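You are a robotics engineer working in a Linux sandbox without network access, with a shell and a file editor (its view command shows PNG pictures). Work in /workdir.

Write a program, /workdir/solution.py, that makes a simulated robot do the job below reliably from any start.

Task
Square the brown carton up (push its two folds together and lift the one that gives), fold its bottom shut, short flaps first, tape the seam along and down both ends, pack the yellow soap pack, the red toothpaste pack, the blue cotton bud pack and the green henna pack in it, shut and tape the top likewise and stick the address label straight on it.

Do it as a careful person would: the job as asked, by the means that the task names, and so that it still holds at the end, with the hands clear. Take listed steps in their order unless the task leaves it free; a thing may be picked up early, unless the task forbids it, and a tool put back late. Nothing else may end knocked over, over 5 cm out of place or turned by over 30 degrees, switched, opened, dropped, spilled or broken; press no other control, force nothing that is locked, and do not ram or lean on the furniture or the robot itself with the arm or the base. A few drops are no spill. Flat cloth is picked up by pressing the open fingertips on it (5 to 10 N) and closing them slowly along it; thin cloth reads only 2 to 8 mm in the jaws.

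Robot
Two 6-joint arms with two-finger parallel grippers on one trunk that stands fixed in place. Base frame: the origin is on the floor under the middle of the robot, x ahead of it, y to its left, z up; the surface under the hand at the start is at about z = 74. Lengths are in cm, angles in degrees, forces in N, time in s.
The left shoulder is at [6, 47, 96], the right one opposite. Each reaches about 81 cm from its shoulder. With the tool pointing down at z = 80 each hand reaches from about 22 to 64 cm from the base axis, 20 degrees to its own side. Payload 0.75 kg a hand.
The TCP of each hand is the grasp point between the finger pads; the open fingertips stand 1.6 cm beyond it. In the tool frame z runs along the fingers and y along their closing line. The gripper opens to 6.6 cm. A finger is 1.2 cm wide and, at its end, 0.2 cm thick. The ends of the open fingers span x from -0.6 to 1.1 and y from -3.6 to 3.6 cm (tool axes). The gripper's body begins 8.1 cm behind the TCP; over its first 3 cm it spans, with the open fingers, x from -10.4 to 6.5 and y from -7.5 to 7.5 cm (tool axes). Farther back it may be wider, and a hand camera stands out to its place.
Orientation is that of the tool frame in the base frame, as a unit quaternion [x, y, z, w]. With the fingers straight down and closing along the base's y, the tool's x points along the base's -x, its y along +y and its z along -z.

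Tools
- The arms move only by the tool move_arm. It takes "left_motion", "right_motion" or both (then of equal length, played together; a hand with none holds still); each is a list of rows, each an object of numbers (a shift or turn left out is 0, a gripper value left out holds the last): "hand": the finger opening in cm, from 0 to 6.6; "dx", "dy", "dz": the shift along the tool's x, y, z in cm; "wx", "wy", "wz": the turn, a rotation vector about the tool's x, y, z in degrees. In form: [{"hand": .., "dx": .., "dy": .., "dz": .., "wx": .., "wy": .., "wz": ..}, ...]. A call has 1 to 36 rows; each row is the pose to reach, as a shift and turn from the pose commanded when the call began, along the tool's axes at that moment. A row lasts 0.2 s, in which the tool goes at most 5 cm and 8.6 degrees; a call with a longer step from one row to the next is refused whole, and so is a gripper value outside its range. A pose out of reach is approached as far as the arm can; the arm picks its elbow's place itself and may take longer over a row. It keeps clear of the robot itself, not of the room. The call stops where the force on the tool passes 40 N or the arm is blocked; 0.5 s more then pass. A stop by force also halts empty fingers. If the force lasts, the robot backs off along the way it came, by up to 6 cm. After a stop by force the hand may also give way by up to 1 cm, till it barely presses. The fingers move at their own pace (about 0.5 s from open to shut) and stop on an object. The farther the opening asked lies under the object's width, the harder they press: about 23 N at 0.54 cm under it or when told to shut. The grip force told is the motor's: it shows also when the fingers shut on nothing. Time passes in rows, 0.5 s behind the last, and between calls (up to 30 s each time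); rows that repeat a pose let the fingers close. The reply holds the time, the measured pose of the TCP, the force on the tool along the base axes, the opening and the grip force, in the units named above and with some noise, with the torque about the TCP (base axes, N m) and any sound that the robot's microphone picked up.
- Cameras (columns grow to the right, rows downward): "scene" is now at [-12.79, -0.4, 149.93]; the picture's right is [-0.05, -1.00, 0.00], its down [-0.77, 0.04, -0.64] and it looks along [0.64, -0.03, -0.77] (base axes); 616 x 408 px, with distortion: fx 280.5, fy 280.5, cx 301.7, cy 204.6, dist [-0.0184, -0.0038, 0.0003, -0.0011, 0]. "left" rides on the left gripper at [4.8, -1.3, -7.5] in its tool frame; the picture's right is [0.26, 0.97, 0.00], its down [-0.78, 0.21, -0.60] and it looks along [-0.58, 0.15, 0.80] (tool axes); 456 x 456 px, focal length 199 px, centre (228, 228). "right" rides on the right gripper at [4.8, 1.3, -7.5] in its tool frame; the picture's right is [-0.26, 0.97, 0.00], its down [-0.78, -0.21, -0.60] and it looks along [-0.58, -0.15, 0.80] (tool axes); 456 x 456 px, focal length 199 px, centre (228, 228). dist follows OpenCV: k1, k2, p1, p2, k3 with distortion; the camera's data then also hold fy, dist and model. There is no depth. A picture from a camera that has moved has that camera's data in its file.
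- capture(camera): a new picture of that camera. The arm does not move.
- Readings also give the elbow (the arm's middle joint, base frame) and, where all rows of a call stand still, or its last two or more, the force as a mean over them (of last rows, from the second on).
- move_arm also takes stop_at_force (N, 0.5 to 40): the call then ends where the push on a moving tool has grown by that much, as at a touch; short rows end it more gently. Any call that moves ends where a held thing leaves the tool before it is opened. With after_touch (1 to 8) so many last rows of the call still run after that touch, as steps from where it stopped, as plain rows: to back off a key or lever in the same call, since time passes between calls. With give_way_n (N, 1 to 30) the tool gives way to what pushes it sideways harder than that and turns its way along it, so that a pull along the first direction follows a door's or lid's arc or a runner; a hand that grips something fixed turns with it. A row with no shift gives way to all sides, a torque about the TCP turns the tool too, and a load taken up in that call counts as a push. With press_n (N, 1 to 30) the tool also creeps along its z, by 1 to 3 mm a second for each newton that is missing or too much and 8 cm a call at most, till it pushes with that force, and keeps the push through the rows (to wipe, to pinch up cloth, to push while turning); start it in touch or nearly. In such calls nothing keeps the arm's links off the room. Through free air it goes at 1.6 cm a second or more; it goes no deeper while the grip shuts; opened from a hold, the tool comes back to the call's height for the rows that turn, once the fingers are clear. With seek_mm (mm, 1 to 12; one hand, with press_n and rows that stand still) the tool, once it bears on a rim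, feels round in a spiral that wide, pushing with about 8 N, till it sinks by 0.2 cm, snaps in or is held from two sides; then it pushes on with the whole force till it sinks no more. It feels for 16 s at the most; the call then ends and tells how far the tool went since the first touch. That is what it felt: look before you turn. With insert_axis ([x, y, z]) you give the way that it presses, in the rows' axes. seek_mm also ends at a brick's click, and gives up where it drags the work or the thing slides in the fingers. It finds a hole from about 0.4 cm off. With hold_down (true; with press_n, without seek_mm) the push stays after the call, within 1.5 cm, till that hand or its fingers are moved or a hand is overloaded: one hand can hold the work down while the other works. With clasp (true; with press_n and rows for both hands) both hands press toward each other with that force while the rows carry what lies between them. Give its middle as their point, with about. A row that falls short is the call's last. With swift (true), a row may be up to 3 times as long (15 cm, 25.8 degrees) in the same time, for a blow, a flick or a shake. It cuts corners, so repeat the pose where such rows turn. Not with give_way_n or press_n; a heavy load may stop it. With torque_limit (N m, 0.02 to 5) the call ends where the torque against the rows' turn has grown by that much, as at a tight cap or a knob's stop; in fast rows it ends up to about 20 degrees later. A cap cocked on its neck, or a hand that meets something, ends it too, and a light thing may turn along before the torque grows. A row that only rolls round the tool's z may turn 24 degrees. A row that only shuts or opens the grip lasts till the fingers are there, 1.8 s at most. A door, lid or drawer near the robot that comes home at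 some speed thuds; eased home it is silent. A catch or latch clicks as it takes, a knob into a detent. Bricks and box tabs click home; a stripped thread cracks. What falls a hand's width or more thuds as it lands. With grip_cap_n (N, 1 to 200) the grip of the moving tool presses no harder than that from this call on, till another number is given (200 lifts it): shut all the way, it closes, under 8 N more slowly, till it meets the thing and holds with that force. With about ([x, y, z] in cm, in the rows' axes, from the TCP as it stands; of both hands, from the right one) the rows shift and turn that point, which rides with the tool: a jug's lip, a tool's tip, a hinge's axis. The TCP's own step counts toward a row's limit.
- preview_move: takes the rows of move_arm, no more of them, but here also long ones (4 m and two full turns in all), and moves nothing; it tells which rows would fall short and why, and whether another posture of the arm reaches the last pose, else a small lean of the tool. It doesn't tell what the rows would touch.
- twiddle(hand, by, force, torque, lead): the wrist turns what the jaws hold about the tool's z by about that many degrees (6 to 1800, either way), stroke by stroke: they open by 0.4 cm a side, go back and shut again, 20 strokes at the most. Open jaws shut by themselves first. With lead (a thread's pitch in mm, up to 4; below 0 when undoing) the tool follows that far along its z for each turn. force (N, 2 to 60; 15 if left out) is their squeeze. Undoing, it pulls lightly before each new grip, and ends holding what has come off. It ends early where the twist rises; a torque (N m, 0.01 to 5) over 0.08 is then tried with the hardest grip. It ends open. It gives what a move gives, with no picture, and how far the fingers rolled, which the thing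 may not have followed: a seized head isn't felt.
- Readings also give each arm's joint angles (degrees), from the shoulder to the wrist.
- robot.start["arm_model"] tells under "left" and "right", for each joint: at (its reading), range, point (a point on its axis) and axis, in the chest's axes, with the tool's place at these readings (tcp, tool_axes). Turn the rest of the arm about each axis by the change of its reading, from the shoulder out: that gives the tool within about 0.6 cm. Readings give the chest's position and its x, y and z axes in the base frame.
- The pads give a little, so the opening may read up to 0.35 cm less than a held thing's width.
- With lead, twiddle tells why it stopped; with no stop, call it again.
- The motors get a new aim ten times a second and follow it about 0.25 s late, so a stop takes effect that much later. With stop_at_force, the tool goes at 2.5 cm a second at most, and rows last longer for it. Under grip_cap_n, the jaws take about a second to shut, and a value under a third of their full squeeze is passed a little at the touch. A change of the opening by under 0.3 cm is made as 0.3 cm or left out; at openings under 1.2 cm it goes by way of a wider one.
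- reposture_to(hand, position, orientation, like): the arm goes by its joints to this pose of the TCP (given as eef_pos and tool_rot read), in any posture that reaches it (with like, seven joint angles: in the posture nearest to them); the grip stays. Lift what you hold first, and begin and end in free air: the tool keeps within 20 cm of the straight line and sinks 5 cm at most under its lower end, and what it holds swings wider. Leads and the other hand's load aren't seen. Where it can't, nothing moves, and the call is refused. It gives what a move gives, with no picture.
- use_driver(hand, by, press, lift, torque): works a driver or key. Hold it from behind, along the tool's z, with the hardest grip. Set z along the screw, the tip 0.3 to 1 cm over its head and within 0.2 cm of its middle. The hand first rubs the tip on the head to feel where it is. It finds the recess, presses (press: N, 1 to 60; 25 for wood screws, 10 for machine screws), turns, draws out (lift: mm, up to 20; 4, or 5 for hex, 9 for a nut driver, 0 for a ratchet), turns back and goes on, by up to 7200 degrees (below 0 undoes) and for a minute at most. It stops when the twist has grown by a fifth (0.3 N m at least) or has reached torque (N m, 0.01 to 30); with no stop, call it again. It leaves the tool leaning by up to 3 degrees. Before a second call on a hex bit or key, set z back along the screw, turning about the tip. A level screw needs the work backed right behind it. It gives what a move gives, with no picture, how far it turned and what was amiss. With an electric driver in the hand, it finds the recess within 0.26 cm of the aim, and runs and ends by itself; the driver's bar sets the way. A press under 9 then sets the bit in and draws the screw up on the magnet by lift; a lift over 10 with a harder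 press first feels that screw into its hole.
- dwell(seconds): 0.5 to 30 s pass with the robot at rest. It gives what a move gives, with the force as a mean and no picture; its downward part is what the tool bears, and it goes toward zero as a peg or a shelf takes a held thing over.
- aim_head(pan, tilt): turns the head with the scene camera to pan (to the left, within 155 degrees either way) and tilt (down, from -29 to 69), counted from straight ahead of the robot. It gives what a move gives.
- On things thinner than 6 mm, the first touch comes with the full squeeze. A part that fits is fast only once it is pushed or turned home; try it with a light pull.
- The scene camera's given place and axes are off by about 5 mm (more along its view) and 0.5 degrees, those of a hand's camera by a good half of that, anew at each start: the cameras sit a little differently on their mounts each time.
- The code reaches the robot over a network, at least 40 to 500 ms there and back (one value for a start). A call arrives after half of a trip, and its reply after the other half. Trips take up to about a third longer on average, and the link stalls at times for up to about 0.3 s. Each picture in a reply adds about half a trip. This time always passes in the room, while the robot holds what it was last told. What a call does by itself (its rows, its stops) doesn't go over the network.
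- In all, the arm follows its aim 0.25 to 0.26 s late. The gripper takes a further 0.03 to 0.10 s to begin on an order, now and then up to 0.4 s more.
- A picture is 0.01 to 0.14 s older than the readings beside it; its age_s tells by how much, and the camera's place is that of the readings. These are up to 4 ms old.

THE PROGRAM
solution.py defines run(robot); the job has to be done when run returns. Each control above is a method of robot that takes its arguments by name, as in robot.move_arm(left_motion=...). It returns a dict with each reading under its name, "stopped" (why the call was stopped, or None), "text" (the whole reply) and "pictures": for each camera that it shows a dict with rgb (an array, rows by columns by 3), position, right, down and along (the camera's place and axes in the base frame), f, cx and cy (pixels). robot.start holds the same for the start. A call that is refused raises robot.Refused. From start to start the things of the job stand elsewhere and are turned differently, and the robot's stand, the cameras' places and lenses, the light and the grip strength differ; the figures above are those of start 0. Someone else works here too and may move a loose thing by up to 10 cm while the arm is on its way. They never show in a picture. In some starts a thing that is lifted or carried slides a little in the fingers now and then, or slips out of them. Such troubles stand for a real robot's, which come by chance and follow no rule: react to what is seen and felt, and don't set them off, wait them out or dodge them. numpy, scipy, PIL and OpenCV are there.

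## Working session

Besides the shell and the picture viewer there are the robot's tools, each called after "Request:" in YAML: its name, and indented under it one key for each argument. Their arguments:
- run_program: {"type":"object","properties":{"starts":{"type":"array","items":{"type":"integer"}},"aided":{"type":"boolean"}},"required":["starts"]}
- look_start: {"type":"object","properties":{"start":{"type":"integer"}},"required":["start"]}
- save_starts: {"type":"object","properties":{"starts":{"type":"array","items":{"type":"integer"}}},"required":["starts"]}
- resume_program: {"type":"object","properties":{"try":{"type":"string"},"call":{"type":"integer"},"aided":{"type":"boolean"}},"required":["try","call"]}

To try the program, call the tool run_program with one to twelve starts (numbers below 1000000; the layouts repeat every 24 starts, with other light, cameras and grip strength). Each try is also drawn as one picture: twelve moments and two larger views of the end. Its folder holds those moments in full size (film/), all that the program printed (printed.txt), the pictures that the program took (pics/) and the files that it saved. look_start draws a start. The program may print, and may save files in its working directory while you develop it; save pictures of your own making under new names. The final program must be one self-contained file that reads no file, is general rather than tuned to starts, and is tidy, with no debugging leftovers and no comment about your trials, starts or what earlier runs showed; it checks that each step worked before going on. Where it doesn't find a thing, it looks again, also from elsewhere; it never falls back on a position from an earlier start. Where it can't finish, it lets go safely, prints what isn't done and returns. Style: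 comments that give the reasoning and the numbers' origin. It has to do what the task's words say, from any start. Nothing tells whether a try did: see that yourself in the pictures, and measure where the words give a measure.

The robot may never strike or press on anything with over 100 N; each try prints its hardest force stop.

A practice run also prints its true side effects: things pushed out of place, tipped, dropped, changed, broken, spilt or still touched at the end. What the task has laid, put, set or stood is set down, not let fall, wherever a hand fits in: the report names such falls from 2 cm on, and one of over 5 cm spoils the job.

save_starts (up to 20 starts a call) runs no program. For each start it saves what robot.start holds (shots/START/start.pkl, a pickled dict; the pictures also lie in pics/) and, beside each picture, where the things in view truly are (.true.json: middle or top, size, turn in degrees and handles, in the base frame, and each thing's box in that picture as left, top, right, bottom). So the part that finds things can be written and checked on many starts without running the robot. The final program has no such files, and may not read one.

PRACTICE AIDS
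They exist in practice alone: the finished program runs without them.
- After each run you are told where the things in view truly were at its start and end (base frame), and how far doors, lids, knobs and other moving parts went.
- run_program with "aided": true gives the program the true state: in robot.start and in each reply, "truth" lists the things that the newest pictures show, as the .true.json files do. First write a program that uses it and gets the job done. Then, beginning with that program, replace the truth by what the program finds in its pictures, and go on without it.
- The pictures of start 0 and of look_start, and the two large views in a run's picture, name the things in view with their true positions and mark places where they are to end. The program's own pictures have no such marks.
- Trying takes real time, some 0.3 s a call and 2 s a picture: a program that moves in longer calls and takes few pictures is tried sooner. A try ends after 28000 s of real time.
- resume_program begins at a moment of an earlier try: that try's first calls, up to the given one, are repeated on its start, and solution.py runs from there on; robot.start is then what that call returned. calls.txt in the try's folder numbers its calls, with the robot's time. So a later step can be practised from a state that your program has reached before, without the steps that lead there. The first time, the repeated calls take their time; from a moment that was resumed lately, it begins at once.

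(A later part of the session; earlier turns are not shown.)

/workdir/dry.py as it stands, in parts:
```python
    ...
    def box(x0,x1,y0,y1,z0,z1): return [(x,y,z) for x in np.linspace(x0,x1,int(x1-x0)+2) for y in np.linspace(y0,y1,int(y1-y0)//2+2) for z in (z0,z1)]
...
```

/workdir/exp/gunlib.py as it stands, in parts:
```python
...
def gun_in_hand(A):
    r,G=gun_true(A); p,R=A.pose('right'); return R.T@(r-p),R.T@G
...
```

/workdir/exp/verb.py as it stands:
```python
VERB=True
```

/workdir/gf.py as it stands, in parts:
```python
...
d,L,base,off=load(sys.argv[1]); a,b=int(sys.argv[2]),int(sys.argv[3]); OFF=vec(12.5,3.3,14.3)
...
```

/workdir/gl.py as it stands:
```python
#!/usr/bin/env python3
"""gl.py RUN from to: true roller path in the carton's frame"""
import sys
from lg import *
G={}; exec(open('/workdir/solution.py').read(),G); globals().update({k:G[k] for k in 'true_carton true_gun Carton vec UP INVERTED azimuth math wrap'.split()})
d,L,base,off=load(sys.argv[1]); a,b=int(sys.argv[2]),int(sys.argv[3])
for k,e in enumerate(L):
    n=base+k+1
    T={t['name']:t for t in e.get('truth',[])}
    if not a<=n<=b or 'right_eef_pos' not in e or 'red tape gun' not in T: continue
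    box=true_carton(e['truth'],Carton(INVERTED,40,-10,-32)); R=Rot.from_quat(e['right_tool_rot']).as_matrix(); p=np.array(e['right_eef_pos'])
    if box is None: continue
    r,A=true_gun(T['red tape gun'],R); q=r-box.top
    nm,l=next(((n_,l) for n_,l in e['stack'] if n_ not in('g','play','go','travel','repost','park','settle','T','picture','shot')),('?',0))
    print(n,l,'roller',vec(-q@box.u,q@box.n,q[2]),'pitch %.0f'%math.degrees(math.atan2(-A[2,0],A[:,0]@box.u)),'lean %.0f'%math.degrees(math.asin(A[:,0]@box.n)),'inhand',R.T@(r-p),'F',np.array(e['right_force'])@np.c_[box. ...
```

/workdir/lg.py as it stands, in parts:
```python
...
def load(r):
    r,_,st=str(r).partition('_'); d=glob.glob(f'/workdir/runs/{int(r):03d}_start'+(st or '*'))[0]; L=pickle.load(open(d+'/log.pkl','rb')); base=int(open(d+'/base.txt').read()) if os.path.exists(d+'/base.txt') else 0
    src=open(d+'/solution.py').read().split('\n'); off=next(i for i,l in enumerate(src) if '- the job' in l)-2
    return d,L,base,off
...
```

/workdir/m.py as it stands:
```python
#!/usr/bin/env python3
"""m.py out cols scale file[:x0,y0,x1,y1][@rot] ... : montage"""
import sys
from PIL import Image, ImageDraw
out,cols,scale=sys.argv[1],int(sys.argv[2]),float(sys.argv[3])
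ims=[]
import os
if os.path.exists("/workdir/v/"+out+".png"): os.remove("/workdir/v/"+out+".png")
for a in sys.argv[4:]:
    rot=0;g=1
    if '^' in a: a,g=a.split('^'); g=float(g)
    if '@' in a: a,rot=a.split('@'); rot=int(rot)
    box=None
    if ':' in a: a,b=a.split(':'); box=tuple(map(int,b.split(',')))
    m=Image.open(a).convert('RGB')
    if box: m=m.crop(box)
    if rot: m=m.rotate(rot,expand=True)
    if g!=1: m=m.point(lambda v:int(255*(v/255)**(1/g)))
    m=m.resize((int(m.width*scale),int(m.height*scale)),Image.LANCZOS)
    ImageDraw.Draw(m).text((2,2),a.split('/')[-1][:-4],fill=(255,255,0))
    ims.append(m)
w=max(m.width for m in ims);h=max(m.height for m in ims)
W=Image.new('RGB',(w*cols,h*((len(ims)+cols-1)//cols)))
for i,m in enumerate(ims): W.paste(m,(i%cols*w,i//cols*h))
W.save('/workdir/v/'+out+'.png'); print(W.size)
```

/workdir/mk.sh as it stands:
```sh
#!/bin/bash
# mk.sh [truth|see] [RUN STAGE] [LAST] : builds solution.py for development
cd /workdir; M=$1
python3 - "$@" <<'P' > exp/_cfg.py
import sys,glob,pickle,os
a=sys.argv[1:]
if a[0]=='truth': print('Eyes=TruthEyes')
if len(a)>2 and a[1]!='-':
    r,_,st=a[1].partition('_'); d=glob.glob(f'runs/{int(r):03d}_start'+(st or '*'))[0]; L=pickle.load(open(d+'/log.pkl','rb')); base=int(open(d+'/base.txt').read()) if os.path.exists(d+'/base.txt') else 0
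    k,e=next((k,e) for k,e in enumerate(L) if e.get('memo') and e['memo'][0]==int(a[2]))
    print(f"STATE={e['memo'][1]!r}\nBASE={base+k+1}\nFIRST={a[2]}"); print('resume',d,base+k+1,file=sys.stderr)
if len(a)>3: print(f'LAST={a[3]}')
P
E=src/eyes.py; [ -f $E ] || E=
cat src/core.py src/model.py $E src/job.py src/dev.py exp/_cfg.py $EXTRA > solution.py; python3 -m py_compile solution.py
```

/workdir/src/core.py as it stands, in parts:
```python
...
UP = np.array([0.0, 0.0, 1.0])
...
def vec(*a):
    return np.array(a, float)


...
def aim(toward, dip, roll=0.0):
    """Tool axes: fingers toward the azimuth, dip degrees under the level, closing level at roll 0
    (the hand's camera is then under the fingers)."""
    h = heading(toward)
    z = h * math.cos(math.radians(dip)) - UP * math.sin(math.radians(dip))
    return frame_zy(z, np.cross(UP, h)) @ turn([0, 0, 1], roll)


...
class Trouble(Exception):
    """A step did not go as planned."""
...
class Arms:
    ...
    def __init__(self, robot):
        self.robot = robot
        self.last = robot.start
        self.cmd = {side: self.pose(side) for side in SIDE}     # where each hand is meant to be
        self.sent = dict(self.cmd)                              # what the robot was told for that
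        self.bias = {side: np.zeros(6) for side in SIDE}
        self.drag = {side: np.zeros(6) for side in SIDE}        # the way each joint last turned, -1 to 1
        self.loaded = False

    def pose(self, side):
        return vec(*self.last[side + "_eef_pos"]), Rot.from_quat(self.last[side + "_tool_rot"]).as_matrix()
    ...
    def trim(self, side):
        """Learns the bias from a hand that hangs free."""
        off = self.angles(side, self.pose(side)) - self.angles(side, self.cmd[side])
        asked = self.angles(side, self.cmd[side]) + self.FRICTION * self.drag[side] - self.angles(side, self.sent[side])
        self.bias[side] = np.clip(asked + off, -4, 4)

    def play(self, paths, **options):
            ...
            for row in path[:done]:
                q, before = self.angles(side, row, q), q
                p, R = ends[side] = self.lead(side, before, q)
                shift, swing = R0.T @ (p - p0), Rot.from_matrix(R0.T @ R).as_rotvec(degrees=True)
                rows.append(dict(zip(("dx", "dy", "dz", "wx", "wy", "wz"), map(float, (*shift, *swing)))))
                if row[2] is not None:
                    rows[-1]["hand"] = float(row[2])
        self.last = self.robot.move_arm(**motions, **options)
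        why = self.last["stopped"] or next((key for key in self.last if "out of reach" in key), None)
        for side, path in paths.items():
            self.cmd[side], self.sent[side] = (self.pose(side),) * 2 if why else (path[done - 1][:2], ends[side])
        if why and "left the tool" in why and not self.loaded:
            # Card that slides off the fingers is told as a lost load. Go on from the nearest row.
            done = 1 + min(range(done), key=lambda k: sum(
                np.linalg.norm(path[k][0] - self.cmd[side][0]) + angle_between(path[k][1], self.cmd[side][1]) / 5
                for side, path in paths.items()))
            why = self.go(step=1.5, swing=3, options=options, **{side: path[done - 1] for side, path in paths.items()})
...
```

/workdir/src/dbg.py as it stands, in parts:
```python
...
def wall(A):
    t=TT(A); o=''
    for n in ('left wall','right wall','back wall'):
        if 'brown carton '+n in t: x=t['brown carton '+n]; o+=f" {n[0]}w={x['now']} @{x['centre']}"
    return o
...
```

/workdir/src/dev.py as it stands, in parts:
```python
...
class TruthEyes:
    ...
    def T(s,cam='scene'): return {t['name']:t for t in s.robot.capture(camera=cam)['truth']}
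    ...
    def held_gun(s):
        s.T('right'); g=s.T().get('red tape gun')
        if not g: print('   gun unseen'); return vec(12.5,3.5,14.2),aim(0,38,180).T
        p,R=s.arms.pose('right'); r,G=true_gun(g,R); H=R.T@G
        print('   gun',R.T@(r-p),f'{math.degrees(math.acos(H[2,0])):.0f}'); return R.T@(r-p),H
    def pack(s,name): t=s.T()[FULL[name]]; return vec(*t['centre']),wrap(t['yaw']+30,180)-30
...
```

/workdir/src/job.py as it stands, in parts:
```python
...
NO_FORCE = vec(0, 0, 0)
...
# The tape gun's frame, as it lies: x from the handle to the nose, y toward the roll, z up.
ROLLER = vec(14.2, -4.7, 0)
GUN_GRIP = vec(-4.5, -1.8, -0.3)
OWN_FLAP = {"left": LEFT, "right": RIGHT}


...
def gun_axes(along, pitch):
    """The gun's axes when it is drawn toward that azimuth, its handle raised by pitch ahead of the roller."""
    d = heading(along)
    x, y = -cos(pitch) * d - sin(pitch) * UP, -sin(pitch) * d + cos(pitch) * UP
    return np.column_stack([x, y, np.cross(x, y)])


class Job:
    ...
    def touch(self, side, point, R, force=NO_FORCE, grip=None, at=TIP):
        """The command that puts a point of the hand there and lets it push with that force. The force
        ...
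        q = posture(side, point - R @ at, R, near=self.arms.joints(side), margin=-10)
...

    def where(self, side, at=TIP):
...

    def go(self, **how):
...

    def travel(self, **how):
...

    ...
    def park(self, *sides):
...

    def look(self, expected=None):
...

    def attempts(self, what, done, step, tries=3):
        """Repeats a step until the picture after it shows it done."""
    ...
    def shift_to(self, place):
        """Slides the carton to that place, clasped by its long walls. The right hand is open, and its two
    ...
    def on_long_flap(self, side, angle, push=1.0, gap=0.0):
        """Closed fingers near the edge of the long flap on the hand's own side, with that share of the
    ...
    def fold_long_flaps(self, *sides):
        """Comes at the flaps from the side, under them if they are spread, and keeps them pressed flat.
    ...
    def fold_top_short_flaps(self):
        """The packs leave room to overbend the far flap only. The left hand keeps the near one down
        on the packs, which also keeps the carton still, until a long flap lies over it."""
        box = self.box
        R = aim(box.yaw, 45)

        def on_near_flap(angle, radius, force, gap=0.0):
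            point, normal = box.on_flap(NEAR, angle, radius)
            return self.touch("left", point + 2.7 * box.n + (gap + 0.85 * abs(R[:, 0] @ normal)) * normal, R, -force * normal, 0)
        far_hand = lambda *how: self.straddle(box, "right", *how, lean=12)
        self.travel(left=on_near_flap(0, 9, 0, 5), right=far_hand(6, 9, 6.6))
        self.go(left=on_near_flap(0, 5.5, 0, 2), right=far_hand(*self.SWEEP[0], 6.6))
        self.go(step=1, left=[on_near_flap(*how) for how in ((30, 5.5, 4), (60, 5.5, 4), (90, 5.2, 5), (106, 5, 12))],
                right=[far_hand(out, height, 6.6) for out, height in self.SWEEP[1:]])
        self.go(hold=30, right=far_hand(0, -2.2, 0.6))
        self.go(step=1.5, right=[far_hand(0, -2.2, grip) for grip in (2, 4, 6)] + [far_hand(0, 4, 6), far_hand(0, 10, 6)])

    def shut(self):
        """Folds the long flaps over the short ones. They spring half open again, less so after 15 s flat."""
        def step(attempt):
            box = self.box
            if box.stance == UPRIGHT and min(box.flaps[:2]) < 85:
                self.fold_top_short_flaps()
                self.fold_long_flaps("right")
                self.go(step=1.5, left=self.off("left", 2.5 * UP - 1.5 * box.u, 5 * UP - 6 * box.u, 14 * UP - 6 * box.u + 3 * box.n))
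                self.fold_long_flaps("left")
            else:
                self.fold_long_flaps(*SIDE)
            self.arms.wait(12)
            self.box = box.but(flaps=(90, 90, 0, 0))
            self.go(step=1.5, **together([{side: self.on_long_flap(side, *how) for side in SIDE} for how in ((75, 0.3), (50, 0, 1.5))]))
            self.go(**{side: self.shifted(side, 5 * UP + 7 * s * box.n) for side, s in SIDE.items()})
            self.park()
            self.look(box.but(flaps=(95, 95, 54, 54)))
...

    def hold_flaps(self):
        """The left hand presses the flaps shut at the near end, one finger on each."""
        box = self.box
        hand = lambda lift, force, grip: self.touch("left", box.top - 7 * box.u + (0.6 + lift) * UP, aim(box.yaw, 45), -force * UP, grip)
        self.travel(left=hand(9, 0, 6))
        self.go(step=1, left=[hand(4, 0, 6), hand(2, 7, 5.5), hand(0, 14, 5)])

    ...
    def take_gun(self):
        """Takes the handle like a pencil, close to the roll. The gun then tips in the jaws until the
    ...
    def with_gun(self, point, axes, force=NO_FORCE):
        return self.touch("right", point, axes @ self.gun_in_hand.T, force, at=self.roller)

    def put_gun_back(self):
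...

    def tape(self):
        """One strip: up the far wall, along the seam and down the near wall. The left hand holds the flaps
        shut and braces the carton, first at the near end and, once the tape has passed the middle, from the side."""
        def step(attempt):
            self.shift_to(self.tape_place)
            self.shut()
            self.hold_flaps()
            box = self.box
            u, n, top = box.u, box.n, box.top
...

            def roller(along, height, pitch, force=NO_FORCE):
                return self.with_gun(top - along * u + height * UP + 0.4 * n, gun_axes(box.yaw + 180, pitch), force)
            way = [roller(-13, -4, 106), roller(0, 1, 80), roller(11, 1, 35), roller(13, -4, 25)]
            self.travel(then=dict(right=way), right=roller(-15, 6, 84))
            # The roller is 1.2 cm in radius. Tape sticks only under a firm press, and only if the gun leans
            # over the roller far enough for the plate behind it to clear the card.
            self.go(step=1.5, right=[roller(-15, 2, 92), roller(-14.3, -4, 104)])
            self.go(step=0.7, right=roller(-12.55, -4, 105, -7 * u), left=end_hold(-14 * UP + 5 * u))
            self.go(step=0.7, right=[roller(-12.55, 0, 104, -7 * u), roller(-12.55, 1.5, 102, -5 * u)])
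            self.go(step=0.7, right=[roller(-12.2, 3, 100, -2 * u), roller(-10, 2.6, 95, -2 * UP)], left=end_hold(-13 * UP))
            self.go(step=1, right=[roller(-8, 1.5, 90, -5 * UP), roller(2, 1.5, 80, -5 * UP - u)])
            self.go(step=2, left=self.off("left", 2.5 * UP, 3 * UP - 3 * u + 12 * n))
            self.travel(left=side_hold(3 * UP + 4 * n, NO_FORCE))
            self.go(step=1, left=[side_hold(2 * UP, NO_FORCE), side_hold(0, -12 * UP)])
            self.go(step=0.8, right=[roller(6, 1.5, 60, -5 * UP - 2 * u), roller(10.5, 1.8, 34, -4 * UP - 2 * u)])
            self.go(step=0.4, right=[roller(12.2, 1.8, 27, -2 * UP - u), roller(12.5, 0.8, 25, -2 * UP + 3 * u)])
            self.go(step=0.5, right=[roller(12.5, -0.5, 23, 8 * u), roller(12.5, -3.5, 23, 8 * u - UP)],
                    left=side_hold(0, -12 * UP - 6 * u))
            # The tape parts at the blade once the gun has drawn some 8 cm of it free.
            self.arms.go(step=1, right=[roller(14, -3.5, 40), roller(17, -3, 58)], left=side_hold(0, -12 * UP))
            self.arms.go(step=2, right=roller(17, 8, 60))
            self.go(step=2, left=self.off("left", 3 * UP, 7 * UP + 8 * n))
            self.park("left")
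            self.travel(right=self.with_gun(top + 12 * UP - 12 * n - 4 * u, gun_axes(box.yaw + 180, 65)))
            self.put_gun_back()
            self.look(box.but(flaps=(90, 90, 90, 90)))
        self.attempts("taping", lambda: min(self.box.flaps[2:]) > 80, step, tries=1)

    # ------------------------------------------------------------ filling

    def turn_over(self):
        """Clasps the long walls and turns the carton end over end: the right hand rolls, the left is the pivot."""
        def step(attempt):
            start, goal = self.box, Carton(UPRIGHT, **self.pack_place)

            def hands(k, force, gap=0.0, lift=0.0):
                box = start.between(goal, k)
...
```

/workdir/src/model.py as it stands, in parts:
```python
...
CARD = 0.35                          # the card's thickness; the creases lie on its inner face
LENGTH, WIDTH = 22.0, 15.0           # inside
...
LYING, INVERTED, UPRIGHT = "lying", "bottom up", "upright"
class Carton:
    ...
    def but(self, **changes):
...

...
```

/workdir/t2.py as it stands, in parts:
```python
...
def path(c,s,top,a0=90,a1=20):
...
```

```bash
cd /workdir
python3 - <<'P'
s=open('src/job.py').read()
s=s.replace('ROLLER = vec(14.2, -4.7, 0)','ROLLER = vec(13.85, -4.75, 0)')
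s=s.replace('''        return self.touch("right", point, axes @ self.gun_in_hand.T, force, at=self.roller)
''','''        """The gun twists in the jaws, so that the roller gives way by 0.35 cm for each newton across the handle."""
        give = 0.35 * (force @ axes[:, 1]) * axes[:, 1]
        return self.touch("right", point + give, axes @ self.gun_in_hand.T, force, at=self.roller)
''')
a=s.index('            def roller(along'); b=s.index('            # The tape parts at the blade')
s=s[:a]+'''            def roller(along, height, pitch, force=NO_FORCE):
                return self.with_gun(top - along * u + height * UP, gun_axes(box.yaw + 180, pitch), force)
            way = [roller(-13, -5, 106), roller(0, 1, 80), roller(11, 1, 35), roller(13, -4, 25)]
            self.travel(then=dict(right=way), right=roller(-15.5, 6, 86))
            self.go(step=1.5, right=[roller(-15.5, 2, 94), roller(-15.5, -1, 100)])
            self.roller, self.gun_in_hand = self.eyes.held_gun()
            self.arms.trim("right")
            # The roller is 1.5 cm in radius. Tape sticks only under 6 N or more, and only if the gun leans
            # over the roller far enough for the plate behind it to clear the card.
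            self.go(step=1.5, right=roller(-14.6, -5, 106))
            self.go(step=0.7, hold=5, right=roller(-12.85, -5, 106, -7.5 * u), left=end_hold(-14 * UP + 6.5 * u))
            self.go(step=0.5, right=roller(-12.85, 0, 105, -7.5 * u))
            self.go(step=0.7, right=[roller(-12.85, 1.3, 103, -3 * u), roller(-12.4, 2.6, 100)],
                    left=[end_hold(-14 * UP + 3 * u), end_hold(-14 * UP)])
            self.go(step=0.7, right=[roller(-10.3, 2.2, 95), roller(-9.5, 1.4, 92, -7 * UP), roller(1.5, 1.4, 80, -7 * UP - u)])
            self.go(step=2, left=self.off("left", 2.5 * UP, 3 * UP - 3 * u + 12 * n))
            self.travel(left=side_hold(3 * UP + 4 * n, NO_FORCE))
            self.go(step=1, left=[side_hold(2 * UP, NO_FORCE), side_hold(0, -12 * UP)])
            self.go(step=0.8, right=[roller(6, 1.4, 60, -7 * UP - u), roller(10, 1.5, 36, -6 * UP - u)])
            self.go(step=0.5, right=[roller(11.3, 1.5, 31, -3 * UP - u), roller(12.6, 1.2, 28), roller(12.85, 0.3, 26, 3 * u)])
            self.go(step=0.5, right=[roller(12.85, -0.5, 25, 8.5 * u), roller(12.85, -4.5, 25, 8.5 * u)],
                    left=side_hold(0, -12 * UP - 6 * u))
'''+s[b:]
s=s.replace('right=[roller(14, -3.5, 40), roller(17, -3, 58)]','right=[roller(14, -4, 40), roller(17, -3, 58)]')
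s=s.replace('box.top - 7 * box.u + (0.6 + lift)','box.top - 6.5 * box.u + (0.6 + lift)')
open('src/job.py','w').write(s)
s=open('src/dev.py').read()
s=s.replace("return vec(12.5,3.5,14.2),aim(0,38,180).T","return getattr(s,'hg',(vec(12.3,3.5,14.1),aim(0,38,180).T))")
s=s.replace("return R.T@(r-p),H","s.hg=R.T@(r-p),H; return s.hg")
open('src/dev.py','w').write(s)
P
./mk.sh truth && python3 dry2.py 2 | sed -n '/#4/,/#5/p;/#7/,/#8/p' | grep -v repost; EXTRA=exp/verb.py ./mk.sh truth 53 4 6
```

```text
#4 shutting and taping th @60 t=162
   fold_long_flaps:360 HANDS 2.4
   step:392 HANDS 3.4
   jaws:90 r handle=-1.2
   take_gun:423 r handle=-0.4
   put_gun_back:439 r table=-0.0
   jaws:90 r table=-0.0 handle=0.4
   put_gun_back:441 r handle=0.6
#5 turning it over @104 t=303
#7 shutting and taping th @190 t=514
   fold_top_short_flaps:372T r CARTON=2.5
   fold_long_flaps:360 HANDS 2.6
   step:392 HANDS 2.8
   jaws:90 r handle=-1.2
   take_gun:423 r handle=-0.4
   put_gun_back:439 r table=-0.0
   jaws:90 r table=-0.0 handle=0.4
   put_gun_back:441 r handle=0.6
#8 moving it for the labe @262 t=743resume runs/053_start2 71
```

Request:
resume_program:
  try: "runs/053_start2"
  call: 71
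  aided: true

```text
start 2: the program ran to its end; ended at 263 s after 38 calls; force stops 1, the hardest at 40 N; side effects: pk gun is still touched; picture: runs/059_start2/film.png
truly, at the start (base frame, cm): brown carton middle [42.7, 1.5, 74.2], turned -90.0 degrees; yellow soap pack middle [35.3, 21.8, 76.4], turned 0.0 degrees; brown carton inside top [38.5, 1.5, 81.8], turned -90.0 degrees; red toothpaste pack middle [37.6, 30.8, 76.4], turned 0.0 degrees; blue cotton bud pack middle [52.8, 30.8, 76.6], turned 0.0 degrees; green henna pack middle [50.3, 21.8, 76.5], turned 0.0 degrees; address label middle [47.3, -48.0, 82.3], turned -90.0 degrees; beige parts board middle [43.8, 25.8, 74.4], turned -90.0 degrees; brown carton back bottom flap middle [34.1, -13.5, 75.1], turned to 0.0 degrees (shut 90.0, open 0.0); brown carton back wall middle [42.7, -13.5, 75.1], turned to 178.0 degrees (shut 90.0, open 0.0); brown carton front bottom flap middle [34.1, 1.5, 74.2], turned to 0.0 degrees (shut 90.0, open 0.0); brown carton left bottom flap middle [34.5, 5.0, 74.8], turned to 0.0 degrees (shut 90.0, open 0.0); brown carton left wall middle [42.7, 5.0, 74.8], turned to 2.0 degrees (shut 90.0, open 0.0); brown carton back top flap middle [51.4, -13.5, 75.1], turned to 0.0 degrees (shut 90.0, open 0.0); brown carton front top flap middle [51.4, 1.5, 74.2], turned to 0.0 degrees (shut 90.0, open 0.0); brown carton left top flap middle [51.0, 5.0, 74.8], turned to 0.0 degrees (shut 90.0, open 0.0)
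truly, at the end (base frame, cm): brown carton middle [32.2, 0.1, 86.4], turned -85.0 degrees; yellow soap pack middle [35.3, 21.8, 76.4], turned 0.0 degrees; red toothpaste pack middle [37.6, 30.8, 76.4], turned 0.0 degrees; blue cotton bud pack middle [52.8, 30.8, 76.6], turned 0.0 degrees; green henna pack middle [50.3, 21.8, 76.5], turned 0.0 degrees; address label middle [47.3, -48.0, 82.3], turned -90.0 degrees; red tape gun middle [37.2, -47.4, 99.1], turned 172.0 degrees; label feeder middle [49.9, -48.0, 78.5], turned -90.0 degrees; black parts board middle [43.8, -41.0, 74.4], turned -90.0 degrees; beige parts board middle [43.8, 25.8, 74.4], turned -90.0 degrees; brown carton left wall middle [39.0, 11.7, 86.4], turned to 88.6 degrees (shut 90.0, open 0.0); yellow t-shirt middle [66.9, 46.2, 77.4], its own corners (two of the hem, then the upper outer ends) [[62.9, 44.0, 74.5], [66.6, 43.8, 74.6], [73.2, 38.3, 74.5], [66.7, 52.3, 77.8]], the middle of its top edge [71.5, 48.5, 74.6], 19% lying open; white wash tub middle [66.8, 45.0, 78.0], turned -90.0 degrees; brown carton left bottom flap middle [39.2, 8.0, 89.9], turned to 104.1 degrees (shut 90.0, open 0.0); brown carton left top flap middle [39.0, 11.7, 78.2], turned to 0.0 degrees (shut 90.0, open 0.0); brown carton right bottom flap middle [40.6, -6.9, 89.9], turned to 103.9 degrees (shut 90.0, open 0.0)
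truly, parts that move: brown carton back bottom flap turns from 90 (shut) to 0 (open) degrees: 0 at the start, -1.4 to 90.8 on the way, 42.2 at the end; brown carton back wall turns from 90 (shut) to 0 (open) degrees: 178 at the start, 91.4 to 178 on the way, 91.4 at the end; brown carton front bottom flap turns from 90 (shut) to 0 (open) degrees: 0 at the start, -1.4 to 90.8 on the way, 51.9 at the end; brown carton left bottom flap turns from 90 (shut) to 0 (open) degrees: 0 at the start, 0 to 113.3 on the way, 104.1 at the end; brown carton left wall turns from 90 (shut) to 0 (open) degrees: 2 at the start, 2 to 88.6 on the way, 88.6 at the end; brown carton back top flap turns from 90 (shut) to 0 (open) degrees: 0 at the start, 0 to 2.3 on the way, 0.9 at the end; brown carton front top flap turns from 90 (shut) to 0 (open) degrees: 0 at the start, -0.8 to 5.1 on the way, 0.8 at the end; brown carton left top flap turns from 90 (shut) to 0 (open) degrees: 0 at the start, 0 to 0 on the way, 0 at the end
#4 shutting and taping th @71 t=158
   bot 39.1,-11.6 y-32 c87 f95/105/54/53  ?02
   gun [12.1  3.3 14.1] 39
   gun [11.9  3.4 14.4] 37
   heard rip, rip 99
taping: stopped in row 11 (left hand): the force on the tool passed its limit at 40 N (the readings are from after the stop); the commanded pose is now the measured one
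   heard snap 105
   bot 39.8,0.6 y-86 c89 f104/105/54/53  ?123
FAILED taping did not work
```

```bash
cd /workdir && python3 gf.py 59 93 107; python3 lg.py 59 96 103 al; python3 - <<'P'
from lg import *
d,L,base,off=load(59)
for k in range(96-base-1,102-base):
    e=L[k]; print(base+k+1,e.get('left_force'),e.get('left_joint angles'))
P
```

```text
93 true [-14.9  -0.4   4.7] read [-15.2  -1.    4.4] cmd [-15.6  -0.1   5.6] lag [ 0.7 -0.8 -0.8 -0.8 -1.1  0.1] F [-1.8  5.6  1.4] hand [11.8  3.5 14.4] 
94 true [-15.7   0.4  -1.2] read [-15.7  -0.1  -1.6] cmd [-15.5  -0.1  -1.4] lag [-0.1  0.4 -0.9  0.2  0.9  0.7] F [ 1.5 -3.4  2.3] hand [11.9  3.4 14.3] 
97 true [-14.6   0.   -5. ] read [-14.6  -0.6  -5.4] cmd [-14.7  -0.5  -5.3] lag [-0.1 -0.4  0.6  0.  -0.6  0.4] F [-0.7  1.   0.8] hand [11.8  3.5 14.4] 
98 true [-13.    0.1  -5.9] read [-11.2  -0.1  -5.3] cmd [-8.   0.8 -3.9] lag [ 2.1 -1.1  0.5  1.2  0.6  3.7] F [ 4.7 -2.   3.8] hand [12.3  1.5 14.5] 
99 true [-12.8   0.   -0.4] read [-11.3  -0.4   0. ] cmd [-7.9  0.8  1.1] lag [ 2.2 -0.7  0.6  1.6 -0.1  3.3] F [3.4 1.9 2.5] hand [12.1  1.7 14.6] rip, rip
100 true [-16.1   0.3   1.4] read [-16.   -0.3   1.3] cmd [-15.9  -0.1   2.3] lag [ 0.  -1.1  0.1  0.3 -0.1  0. ] F [-0.4  1.   2.3] hand [12.   3.2 14.6] 
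101 true [-12.1   0.6   1. ] read [-7.6  1.1  0. ] cmd [-1.6  1.3 -0.2] lag [ 3.4 -0.4  0.3  2.9  0.2  6.8] F [ 6.9 -1.2 -4.1] hand [13.6 -1.1 13.9] 
96 held_gun:694 scene C[34.7, -17.9, 86.4]y-32t90 bbf88 fbf91 lbf105 lw87 rbf105
97 step:468  l[34.  -8.1 91.8]e[ 0.8 -0.8  2.9]o5.0 r[ 58.8 -22.  102.2]e[-0.   0.1 -0.1]o2.2 C[34.7, -17.9, 86.4]y-32t90 bbf88 fbf91 lbf105 lw87 rbf105
98 step:469  l[37.  -7.  91.8]e[ 1.1 -0.7  2.6]o5.1 r[ 54.4 -18.  102. ]e[ 1.6 -1.9 -0.9]o2.3 C[32.4, -16.5, 86.4]y-30t90 bbf85 fbf91 lbf105 lw87 rbf104
99 step:470  rip, rip l[37.  -7.  91.8]e[ 1.1 -0.7  2.6]o5.1 r[ 54.  -18.  107.4]e[ 1.6 -2.1 -0.6]o2.3 C[32.4, -16.5, 86.4]y-30t90 bbf86 fbf91 lbf105 lw87 rbf104
100 step:471  l[36.5 -7.  91.7]e[3.  0.2 3. ]o5.1 r[ 55.8 -20.1 109.5]e[ 0.3 -0.  -1.1]o2.2 C[31.6, -16.5, 86.4]y-32t90 bbf86 fbf91 lbf105 lw87 rbf104
101 step:473  l[34.6 -7.9 91.7]e[ 1.  -0.7  3. ]o5.0 r[ 40.5 -11.2 109. ]e[ 2.9 -2.3  0. ]o2.9 C[29.0, -17.0, 86.4]y-37t90 bbf86 fbf91 ftf5 lbf105 lw88 rbf104
102 step:474  l[38.9  3.9 94.4]e[ 0.6  0.1 -0.4]o5.0 C[26.7, -3.6, 86.4]y-33t90 bbf44 fbf52 lbf104 lw87 rbf104
103 step:475  l[48.6 -4.1 96.7]e[1.6 0.8 2.2]o0.5 C[33.4, 0.6, 86.4]y-83t90 bbf14 fbf52 lbf104 lw87 rbf104
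96 None None
97 [-1.9, 2.0, 17.7] [72.3, 33.4, 0.0, 77.1, -44.3, 41.5, 68.2]
98 [0.6, -4.6, 14.7] [69.2, 34.1, 0.0, 76.3, -45.0, 41.1, 66.7]
99 [-0.3, -3.0, 15.2] [69.2, 34.1, 0.0, 76.4, -45.0, 41.0, 66.7]
100 [8.1, -8.9, 17.8] [69.7, 33.8, 0.0, 76.7, -44.4, 41.2, 66.5]
101 [1.1, -5.3, 19.7] [71.7, 33.7, 0.0, 76.9, -44.0, 41.4, 66.1]
102 [6.7, -13.8, -2.2] [60.7, 15.8, 0.0, 100.8, -44.7, 30.6, 61.1]
```

```bash
cd /workdir
python3 - <<'P'
s=open('src/job.py').read()
a=s.index('    def tape(self):'); b=s.index('    # ------------------------------------------------------------ filling')
s=s[:a]+'''    def roller_at(self, along, height, pitch, force=NO_FORCE):
        """along: from the middle of the carton's top toward the robot."""
        box = self.box
        return self.with_gun(box.top - along * box.u + height * UP, gun_axes(box.yaw + 180, pitch), force)

    def tape_far_wall(self):
        """Tape sticks only under about 5 N, and only if the gun leans over the roller far enough for the
        plate behind it to clear the rim. It can be heard unrolling when it has stuck."""
        u, roller = self.box.u, self.roller_at
        self.go(step=1.5, right=[roller(-15.5, 2, 94), roller(-15.5, -1, 100)])
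        self.roller, self.gun_in_hand = self.eyes.held_gun()
        self.arms.trim("right")
        for push in (6, 7, 8):
            self.go(step=1.5, right=roller(-14.8, -5, 111))
            self.go(step=0.7, hold=6, right=roller(-END, -5, 111, -push * u))
            self.arms.heard = ""
            self.go(step=0.5, right=roller(-END, 0, 109, -push * u))
            # Where the wall really is: the arm and the gun share the give like two springs in a row.
            lead = END - (self.arms.cmd["right"][0] + self.arms.cmd["right"][1] @ self.roller - self.box.top) @ u
            gone = END - (self.where("right", self.roller) - self.box.top) @ u
            slid = gone - 0.31 * push * (lead - gone) / (lead - 0.31 * push)
            self.box = self.box.but(x=self.box.x - slid * u[0], y=self.box.y - slid * u[1])
            print('   slid', round(slid, 1))
            if "rip" in self.arms.heard:
                return
            self.go(step=1, right=roller(-14.8, -0.5, 109))
        raise Trouble("the tape does not stick to the far wall")

    def tape(self):
        """One strip: up the far wall, along the seam and down the near wall. The left hand holds the flaps
        shut at the near end and, once the tape has passed the middle, from the side. Its fingers slip on
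        card, so the carton stays put only by its friction on the table: 0.35 of the hand's press."""
        def step(attempt):
            self.shift_to(self.tape_place)
            self.shut()
            # Bottom up, the carton stands on two flaps, which sway from about 20 N on.
            press = 17 if self.box.stance == INVERTED else 22
            self.hold_flaps(press)
            self.take_gun()
            u, n, roller = self.box.u, self.box.n, self.roller_at
            side_hold = lambda aside, lift, force: self.touch("left", self.box.top + 3 * u + aside * n + (0.5 + lift) * UP,
                                                              aim(self.box.yaw - 46, 40), -force * UP, 0)
            way = [roller(-13, -5, 111), roller(0, 1, 80), roller(11, 1, 35), roller(13, -4, 25)]
            self.travel(then=dict(right=way), right=roller(-15.5, 6, 86))
            self.tape_far_wall()
            self.go(step=0.7, right=[roller(-END, 1.5, 106, -2 * u), roller(-12.4, 3, 102), roller(-10.3, 2.7, 96)])
            self.go(step=0.7, right=[roller(-9.5, 1.4, 92, -7 * UP), roller(1.5, 1.4, 80, -7 * UP - u)])
            self.go(step=2, left=self.off("left", 2.5 * UP, 3 * UP - 3 * u + 12 * n))
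            self.travel(left=side_hold(9, 3, 0))
            self.go(step=1, left=[side_hold(5.2, 1.5, 0), side_hold(5.2, 0, press - 6)])
            self.go(step=0.8, right=[roller(6, 1.4, 60, -7 * UP - u), roller(10, 1.5, 36, -6 * UP - u)])
            self.go(step=1, left=[side_hold(5.2, 1, 0), side_hold(1, 1, 0), side_hold(1, 0, press + 1)])
            self.go(step=0.5, right=[roller(11.5, 1.5, 31, -3 * UP - u), roller(13.6, 1.2, 28), roller(13.3, 0, 26, u)])
            self.go(step=0.5, right=[roller(END, -0.5, 25, 7 * u), roller(END, -4.5, 25, 7 * u)])
            # The tape parts at the blade once the gun has drawn some 8 cm of it free.
            self.arms.go(step=1, right=[roller(14, -4, 40), roller(17, -3, 58)])
            self.arms.go(step=2, right=roller(17, 8, 60))
            self.go(step=2, left=self.off("left", 3 * UP, 7 * UP + 8 * n))
            self.park("left")
            self.travel(right=self.with_gun(self.box.top + 12 * UP - 12 * n - 4 * u, gun_axes(self.box.yaw + 180, 65)))
            self.put_gun_back()
            self.look(self.box.but(flaps=(90, 90, 90, 90)))
        self.attempts("taping", lambda: min(self.box.flaps[2:]) > 80, step, tries=1)

'''+s[b:]
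s=s.replace('GUN_GRIP = vec(-4.5, -1.8, -0.3)\n','GUN_GRIP = vec(-4.5, -1.8, -0.3)\nEND = LENGTH / 2 + CARD + 1.5        # from the carton\'s middle to the roller\'s on an end wall\n')
s=s.replace('def hold_flaps(self):','def hold_flaps(self, press):').replace('hand(0, 14, 5)','hand(0, press, 5)')
s=s.replace('(106, 5, 12))]','(106, 5, 22))]')
s=s.replace('''                self.fold_long_flaps("right")
''','''                self.fold_long_flaps("right")
                self.go(step=1, right=self.on_long_flap("right", 90, 2.1))
''')
open('src/job.py','w').write(s)
s=open('src/core.py').read()
s=s.replace("        self.loaded = False\n","        self.loaded = False\n        self.heard = \"\"\n")
s=s.replace("""        why = self.last["stopped"] or next(""","""        self.heard += str(self.last.get("heard", ""))
        why = self.last["stopped"] or next(""")
open('src/core.py','w').write(s)
P
./mk.sh truth && python3 dry2.py 2 | sed -n '/#4/,/#5/p;/#7/,/#8/p' | grep -v repost; EXTRA=exp/verb.py ./mk.sh truth 53 4 6
```

```text
#4 shutting and taping th @60 t=162
   fold_long_flaps:361 HANDS 2.4
   step:394 HANDS 3.4
   jaws:91 r handle=-1.2
   take_gun:425 r handle=-0.4
   slid 6.2
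   step:492 HANDS 1.1
   step:493 HANDS 0.5
   step:495 HANDS 3.5
   put_gun_back:441 r table=-0.0
   jaws:91 r table=-0.0 handle=0.4
   put_gun_back:443 r handle=0.6
#5 turning it over @105 t=307
#7 shutting and taping th @191 t=518
   fold_top_short_flaps:373T r CARTON=2.5
   fold_long_flaps:359T l CARTON=2.2
   step:394 HANDS 2.7
   jaws:91 r handle=-1.2
   take_gun:425 r handle=-0.4
   slid 6.2
   step:492 HANDS 1.6
   step:493 HANDS 1.2
   step:495 HANDS 3.8
   step:501 r platform=0.5
   step:502 r platform=0.5
   put_gun_back:441 r table=-0.0
   jaws:91 r table=-0.0 handle=0.4
   put_gun_back:443 r handle=0.6
#8 moving it for the labe @265 t=754resume runs/053_start2 71
```

Request:
resume_program:
  try: "runs/053_start2"
  call: 71
  aided: true

```text
start 2: the program ran to its end; ended at 502 s after 161 calls; force stops 0; side effects: none; picture: runs/060_start2/film.png
truly, at the start (base frame, cm): brown carton middle [42.7, 1.5, 74.2], turned -90.0 degrees; yellow soap pack middle [35.3, 21.8, 76.4], turned 0.0 degrees; brown carton inside top [38.5, 1.5, 81.8], turned -90.0 degrees; red toothpaste pack middle [37.6, 30.8, 76.4], turned 0.0 degrees; blue cotton bud pack middle [52.8, 30.8, 76.6], turned 0.0 degrees; green henna pack middle [50.3, 21.8, 76.5], turned 0.0 degrees; address label middle [47.3, -48.0, 82.3], turned -90.0 degrees; beige parts board middle [43.8, 25.8, 74.4], turned -90.0 degrees; brown carton back bottom flap middle [34.1, -13.5, 75.1], turned to 0.0 degrees (shut 90.0, open 0.0); brown carton back wall middle [42.7, -13.5, 75.1], turned to 178.0 degrees (shut 90.0, open 0.0); brown carton front bottom flap middle [34.1, 1.5, 74.2], turned to 0.0 degrees (shut 90.0, open 0.0); brown carton left bottom flap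 middle [34.5, 5.0, 74.8], turned to 0.0 degrees (shut 90.0, open 0.0); brown carton left wall middle [42.7, 5.0, 74.8], turned to 2.0 degrees (shut 90.0, open 0.0); brown carton back top flap middle [51.4, -13.5, 75.1], turned to 0.0 degrees (shut 90.0, open 0.0); brown carton front top flap middle [51.4, 1.5, 74.2], turned to 0.0 degrees (shut 90.0, open 0.0); brown carton left top flap middle [51.0, 5.0, 74.8], turned to 0.0 degrees (shut 90.0, open 0.0)
truly, at the end (base frame, cm): brown carton middle [36.1, -11.1, 79.0], turned 161.0 degrees; yellow soap pack middle [37.8, 0.2, 76.2], turned -19.0 degrees; blue cotton bud pack middle [37.7, 0.4, 79.6], turned -29.0 degrees; green henna pack middle [35.3, -6.3, 79.6], turned -23.0 degrees; address label middle [47.3, -48.0, 82.3], turned -90.0 degrees; label feeder middle [49.9, -48.0, 78.5], turned -90.0 degrees; red tape gun middle [44.3, -34.5, 77.7], turned -1.0 degrees; black parts board middle [43.8, -41.0, 74.4], turned -90.0 degrees; beige parts board middle [43.8, 25.8, 74.4], turned -90.0 degrees; brown carton front top flap middle [35.2, -13.8, 86.4], turned to -47.8 degrees (shut 90.0, open 0.0); yellow t-shirt middle [66.9, 46.2, 77.4], its own corners (two of the hem, then the upper outer ends) [[62.9, 44.0, 74.5], [66.6, 43.8, 74.6], [73.2, 38.3, 74.5], [66.7, 52.3, 77.8]], the middle of its top edge [71.5, 48.5, 74.6], 19% lying open; white wash tub middle [66.8, 45.0, 78.0], turned -90.0 degrees; brown carton left top flap middle [48.8, -7.3, 87.2], turned to 0.0 degrees (shut 90.0, open 0.0); brown carton back top flap middle [41.4, 6.6, 86.0], turned to -54.5 degrees (shut 90.0, open 0.0)
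truly, parts that move: brown carton back bottom flap turns from 90 (shut) to 0 (open) degrees: 0 at the start, -1.4 to 90.9 on the way, 90.3 at the end; brown carton back wall turns from 90 (shut) to 0 (open) degrees: 178 at the start, 92.5 to 178 on the way, 92.6 at the end; brown carton front bottom flap turns from 90 (shut) to 0 (open) degrees: 0 at the start, -1.4 to 90.8 on the way, 90.3 at the end; brown carton left bottom flap turns from 90 (shut) to 0 (open) degrees: 0 at the start, 0 to 113.3 on the way, 91.2 at the end; brown carton left wall turns from 90 (shut) to 0 (open) degrees: 2 at the start, 2 to 87.5 on the way, 87.4 at the end; brown carton back top flap turns from 90 (shut) to 0 (open) degrees: 0 at the start, -108 to 3.4 on the way, -54.5 at the end; brown carton front top flap turns from 90 (shut) to 0 (open) degrees: 0 at the start, -95.9 to 2.1 on the way, -47.8 at the end; brown carton left top flap turns from 90 (shut) to 0 (open) degrees: 0 at the start, 0 to 0 on the way, 0 at the end
#4 shutting and taping th @71 t=158
   bot 39.3,-11.5 y-32 c87 f95/106/54/53  ?02
   gun [12.1  3.4 14.2] 39
   gun [10.4  3.4 15.5] 34
   heard rip, rip 99
   slid 0.2
   heard rip, rip, rip, rip 101
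   heard rip, rip, rip 105
   heard rip 107
   heard rip, rip 108
   heard snap 110
   gun [ 9.7  5.5 15.4] 34
   bot 39.0,-11.2 y-30 c87 f90/112/90/91  ?02
#5 turning it over @123 t=306
   upr 38.3,-3.4 y-17 c90 f0/0/0/-0  ?c02
#6 packing @139 t=345
   upr 38.3,-3.4 y-18 c90 f0/0/-55/-48  ?c0
   upr 38.3,-3.4 y-19 c93 f-0/0/-55/-48  ?13
   upr 38.3,-3.4 y-19 c93 f-0/0/-55/-48  ?13
   upr 38.4,-3.5 y-20 c93 f-0/0/-55/-48  ?01
   upr 38.4,-3.5 y-19 c93 f-0/0/-55/-48  ?3
   upr 38.2,-3.8 y-17 c90 f-0/0/-54/-48  ?c0
```

```bash
cd /workdir && P=runs/060_start2/pics; F=($(ls $P/*scene.png)); echo ${#F[@]}; python3 m.py t 4 2.6 ${F[5]}:270,140,430,310 ${F[6]}:240,150,400,320 ${F[11]}:240,150,400,320 ${F[-1]}:240,150,400,320; python3 gl.py 60 90 113;  python3 lg.py 60 140 232 - pack | grep -E "pack:|jaws" | cut -c1-260 | sed -n '1,40p' | awk '{$1=$1};1' | grep -E "jaws"
```

```text
17
(1664, 442)
90 772 roller [-30.2 -14.8  -3.2] pitch 12 lean 30 inhand [12.2  3.5 14.2] F [  2.5   0.7 -12.3] box 39.1 -11.7 -32 
93 836 roller [-15.5   1.4   4.1] pitch 88 lean 3 inhand [10.5  3.4 15.7] F [-12.4 -16.6 -15.4] box 39.1 -11.7 -32 
94 802 roller [-15.7   2.4  -1.3] pitch 100 lean 5 inhand [10.4  3.4 15.5] F [-15.7 -15.3 -12. ] box 39.1 -11.7 -32 
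97 806 roller [-15.    0.5  -5.1] pitch 111 lean 1 inhand [10.3  3.4 15.6] F [-18.9 -17.3 -11.4] box 39.1 -11.7 -32 
98 807 roller [-13.1   0.5  -6.1] pitch 105 lean 0 inhand [10.7  1.4 15.8] F [27.6 19.6 -0.3] box 39.1 -11.7 -32 
99 809 roller [-13.   -0.2  -1.3] pitch 102 lean 0 inhand [10.6  1.5 15.9] F [  0.   -8.4 -13.7] box 39.0 -11.2 -30 rip, rip
100 838 roller [-10.6  -0.3   1.7] pitch 96 lean 0 inhand [10.5  3.2 15.9] F [16.3 20.2  6. ] box 39.0 -11.2 -30 
101 839 roller [2.8 0.1 1.3] pitch 81 lean 0 inhand [10.8  3.9 15.7] F [ 3.  10.5 12.1] box 39.0 -11.2 -30 rip, rip, rip, rip
102 840 roller [ 3.  -0.   1.3] pitch 81 lean -0 inhand [10.9  4.  15.6] F [2.6 7.6 8.9] box 39.0 -11.2 -30 
103 841 roller [ 3.  -0.   1.3] pitch 81 lean -0 inhand [10.9  4.  15.6] F [2.4 5.8 8.4] box 39.0 -11.2 -30 
104 842 roller [2.9 0.1 1.3] pitch 81 lean 0 inhand [10.8  3.9 15.7] F [1.7 5.  7.6] box 39.0 -11.2 -30 
105 843 roller [ 9.3 -0.4  1.4] pitch 29 lean -3 inhand [11.7  2.1 15.6] F [  9.4 -10.1   3.7] box 39.0 -11.2 -30 rip, rip, rip
106 844 roller [ 9.4 -0.2  1.5] pitch 29 lean -3 inhand [11.5  2.  15.7] F [ 7.5 -7.4  5. ] box 39.0 -11.2 -30 
107 845 roller [13.3 -0.  -1.7] pitch 30 lean -3 inhand [10.9  5.  15.5] F [-1.5  1.   0.7] box 39.0 -11.2 -30 rip
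108 846 roller [12.6  0.2 -5.9] pitch 32 lean -3 inhand [10.9  5.9 15.2] F [-9.3  1.3  2.4] box 39.0 -11.2 -30 rip, rip
109 848 roller [19.5 -0.2 -5.2] pitch 65 lean -2 inhand [10.7  5.9 15.1] F [-6.6  8.8 -6.6] box 39.0 -11.2 -30 
110 849 roller [19.6  0.4  6.7] pitch 67 lean -1 inhand [10.5  5.7 15.3] F [  9.5 -15.4 -15.2] box 39.0 -11.2 -30 snap
111 850 roller [19.7  0.3  6.7] pitch 67 lean -1 inhand [10.5  5.7 15.3] F [  7.5 -14.1 -13.7] box 39.0 -11.2 -30 
112 851 roller [19.6  0.2  6.7] pitch 67 lean -2 inhand [10.7  5.7 15.2] F [ 2.7 -5.9 -6.2] box 39.0 -11.2 -30 
113 852 roller [  6.9 -12.1  11. ] pitch 72 lean -0 inhand [10.5  5.7 15.4] F [-3.4  9.1  5.8] box 39.0 -11.2 -30 
160 jaws:91 l[35.1 21.8 76. ]e[-0.2 0. 0.1]o5.2 C[36.0, -10.7, 79.0]y161t90 pack[35.3, 21.9, 76.4]y0.0t0 pack[37.6, 30.8, 76.4]y0.0t0 pack[52.8, 30.8, 76.6]y0.0t0 pack[50.3, 21.8, 76.5]y0.0t0
168 jaws:91 l[37. -0.1 76.2]e[-0.1 -0.3 0.3]o6.0 C[36.0, -10.7, 79.0]y161t90 pack[37.6, -0.3, 76.4]y-21.0t6 pack[37.6, 30.8, 76.4]y0.0t0 pack[52.8, 30.8, 76.6]y0.0t0 pack[50.3, 21.8, 76.5]y0.0t0
180 jaws:91 l[37.6 30.8 76.2]e[0. 0. 0.3]o3.8 C[36.0, -10.7, 79.0]y161t90 pack[37.6, -0.2, 76.4]y-20.0t6 pack[37.6, 30.8, 76.4]y0.0t0 pack[52.8, 30.8, 76.6]y0.0t0 pack[50.3, 21.8, 76.5]y0.0t0
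188 jaws:91 l[35.3 -6.3 76.5]e[ 0.3 -0.6 0.7]o4.6 C[36.1, -10.9, 79.0]y161t90 pack[37.9, -0.1, 76.4]y-21.0t5 pack[35.4, -6.4, 76.7]y-21.0t2 pack[52.8, 30.8, 76.6]y0.0t0 pack[50.3, 21.8, 76.5]y0.0t0
```

View /workdir/v/t.png

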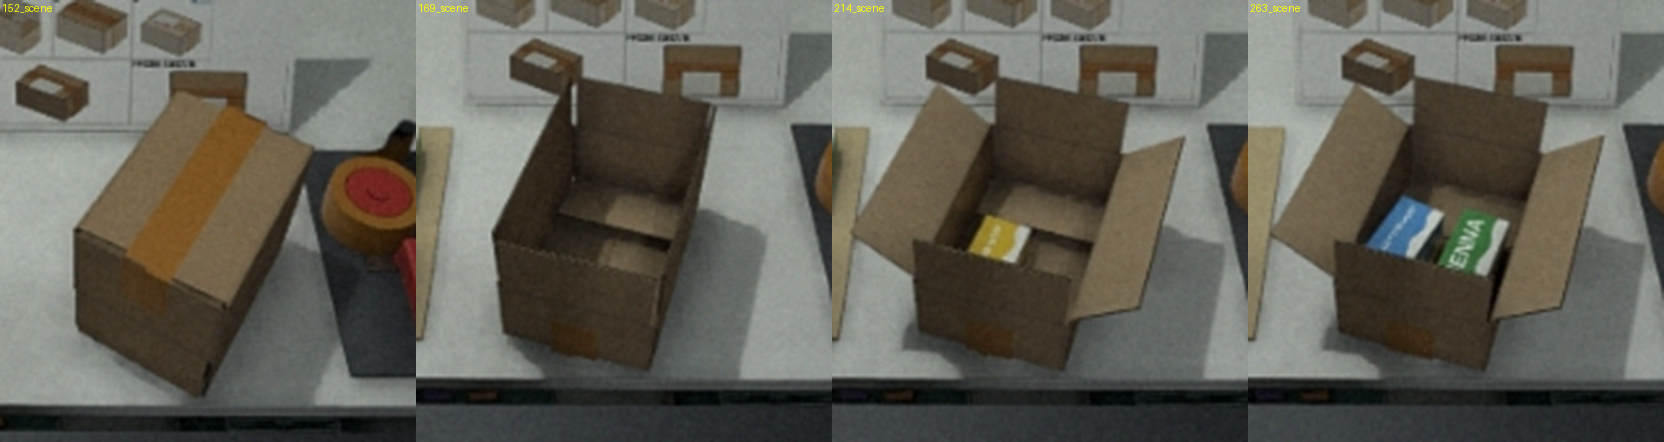

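```bash
cd /workdir
EXTRA=exp/verb.py ./mk.sh truth 60 7 9
```

```text
resume runs/060_start2 232
```

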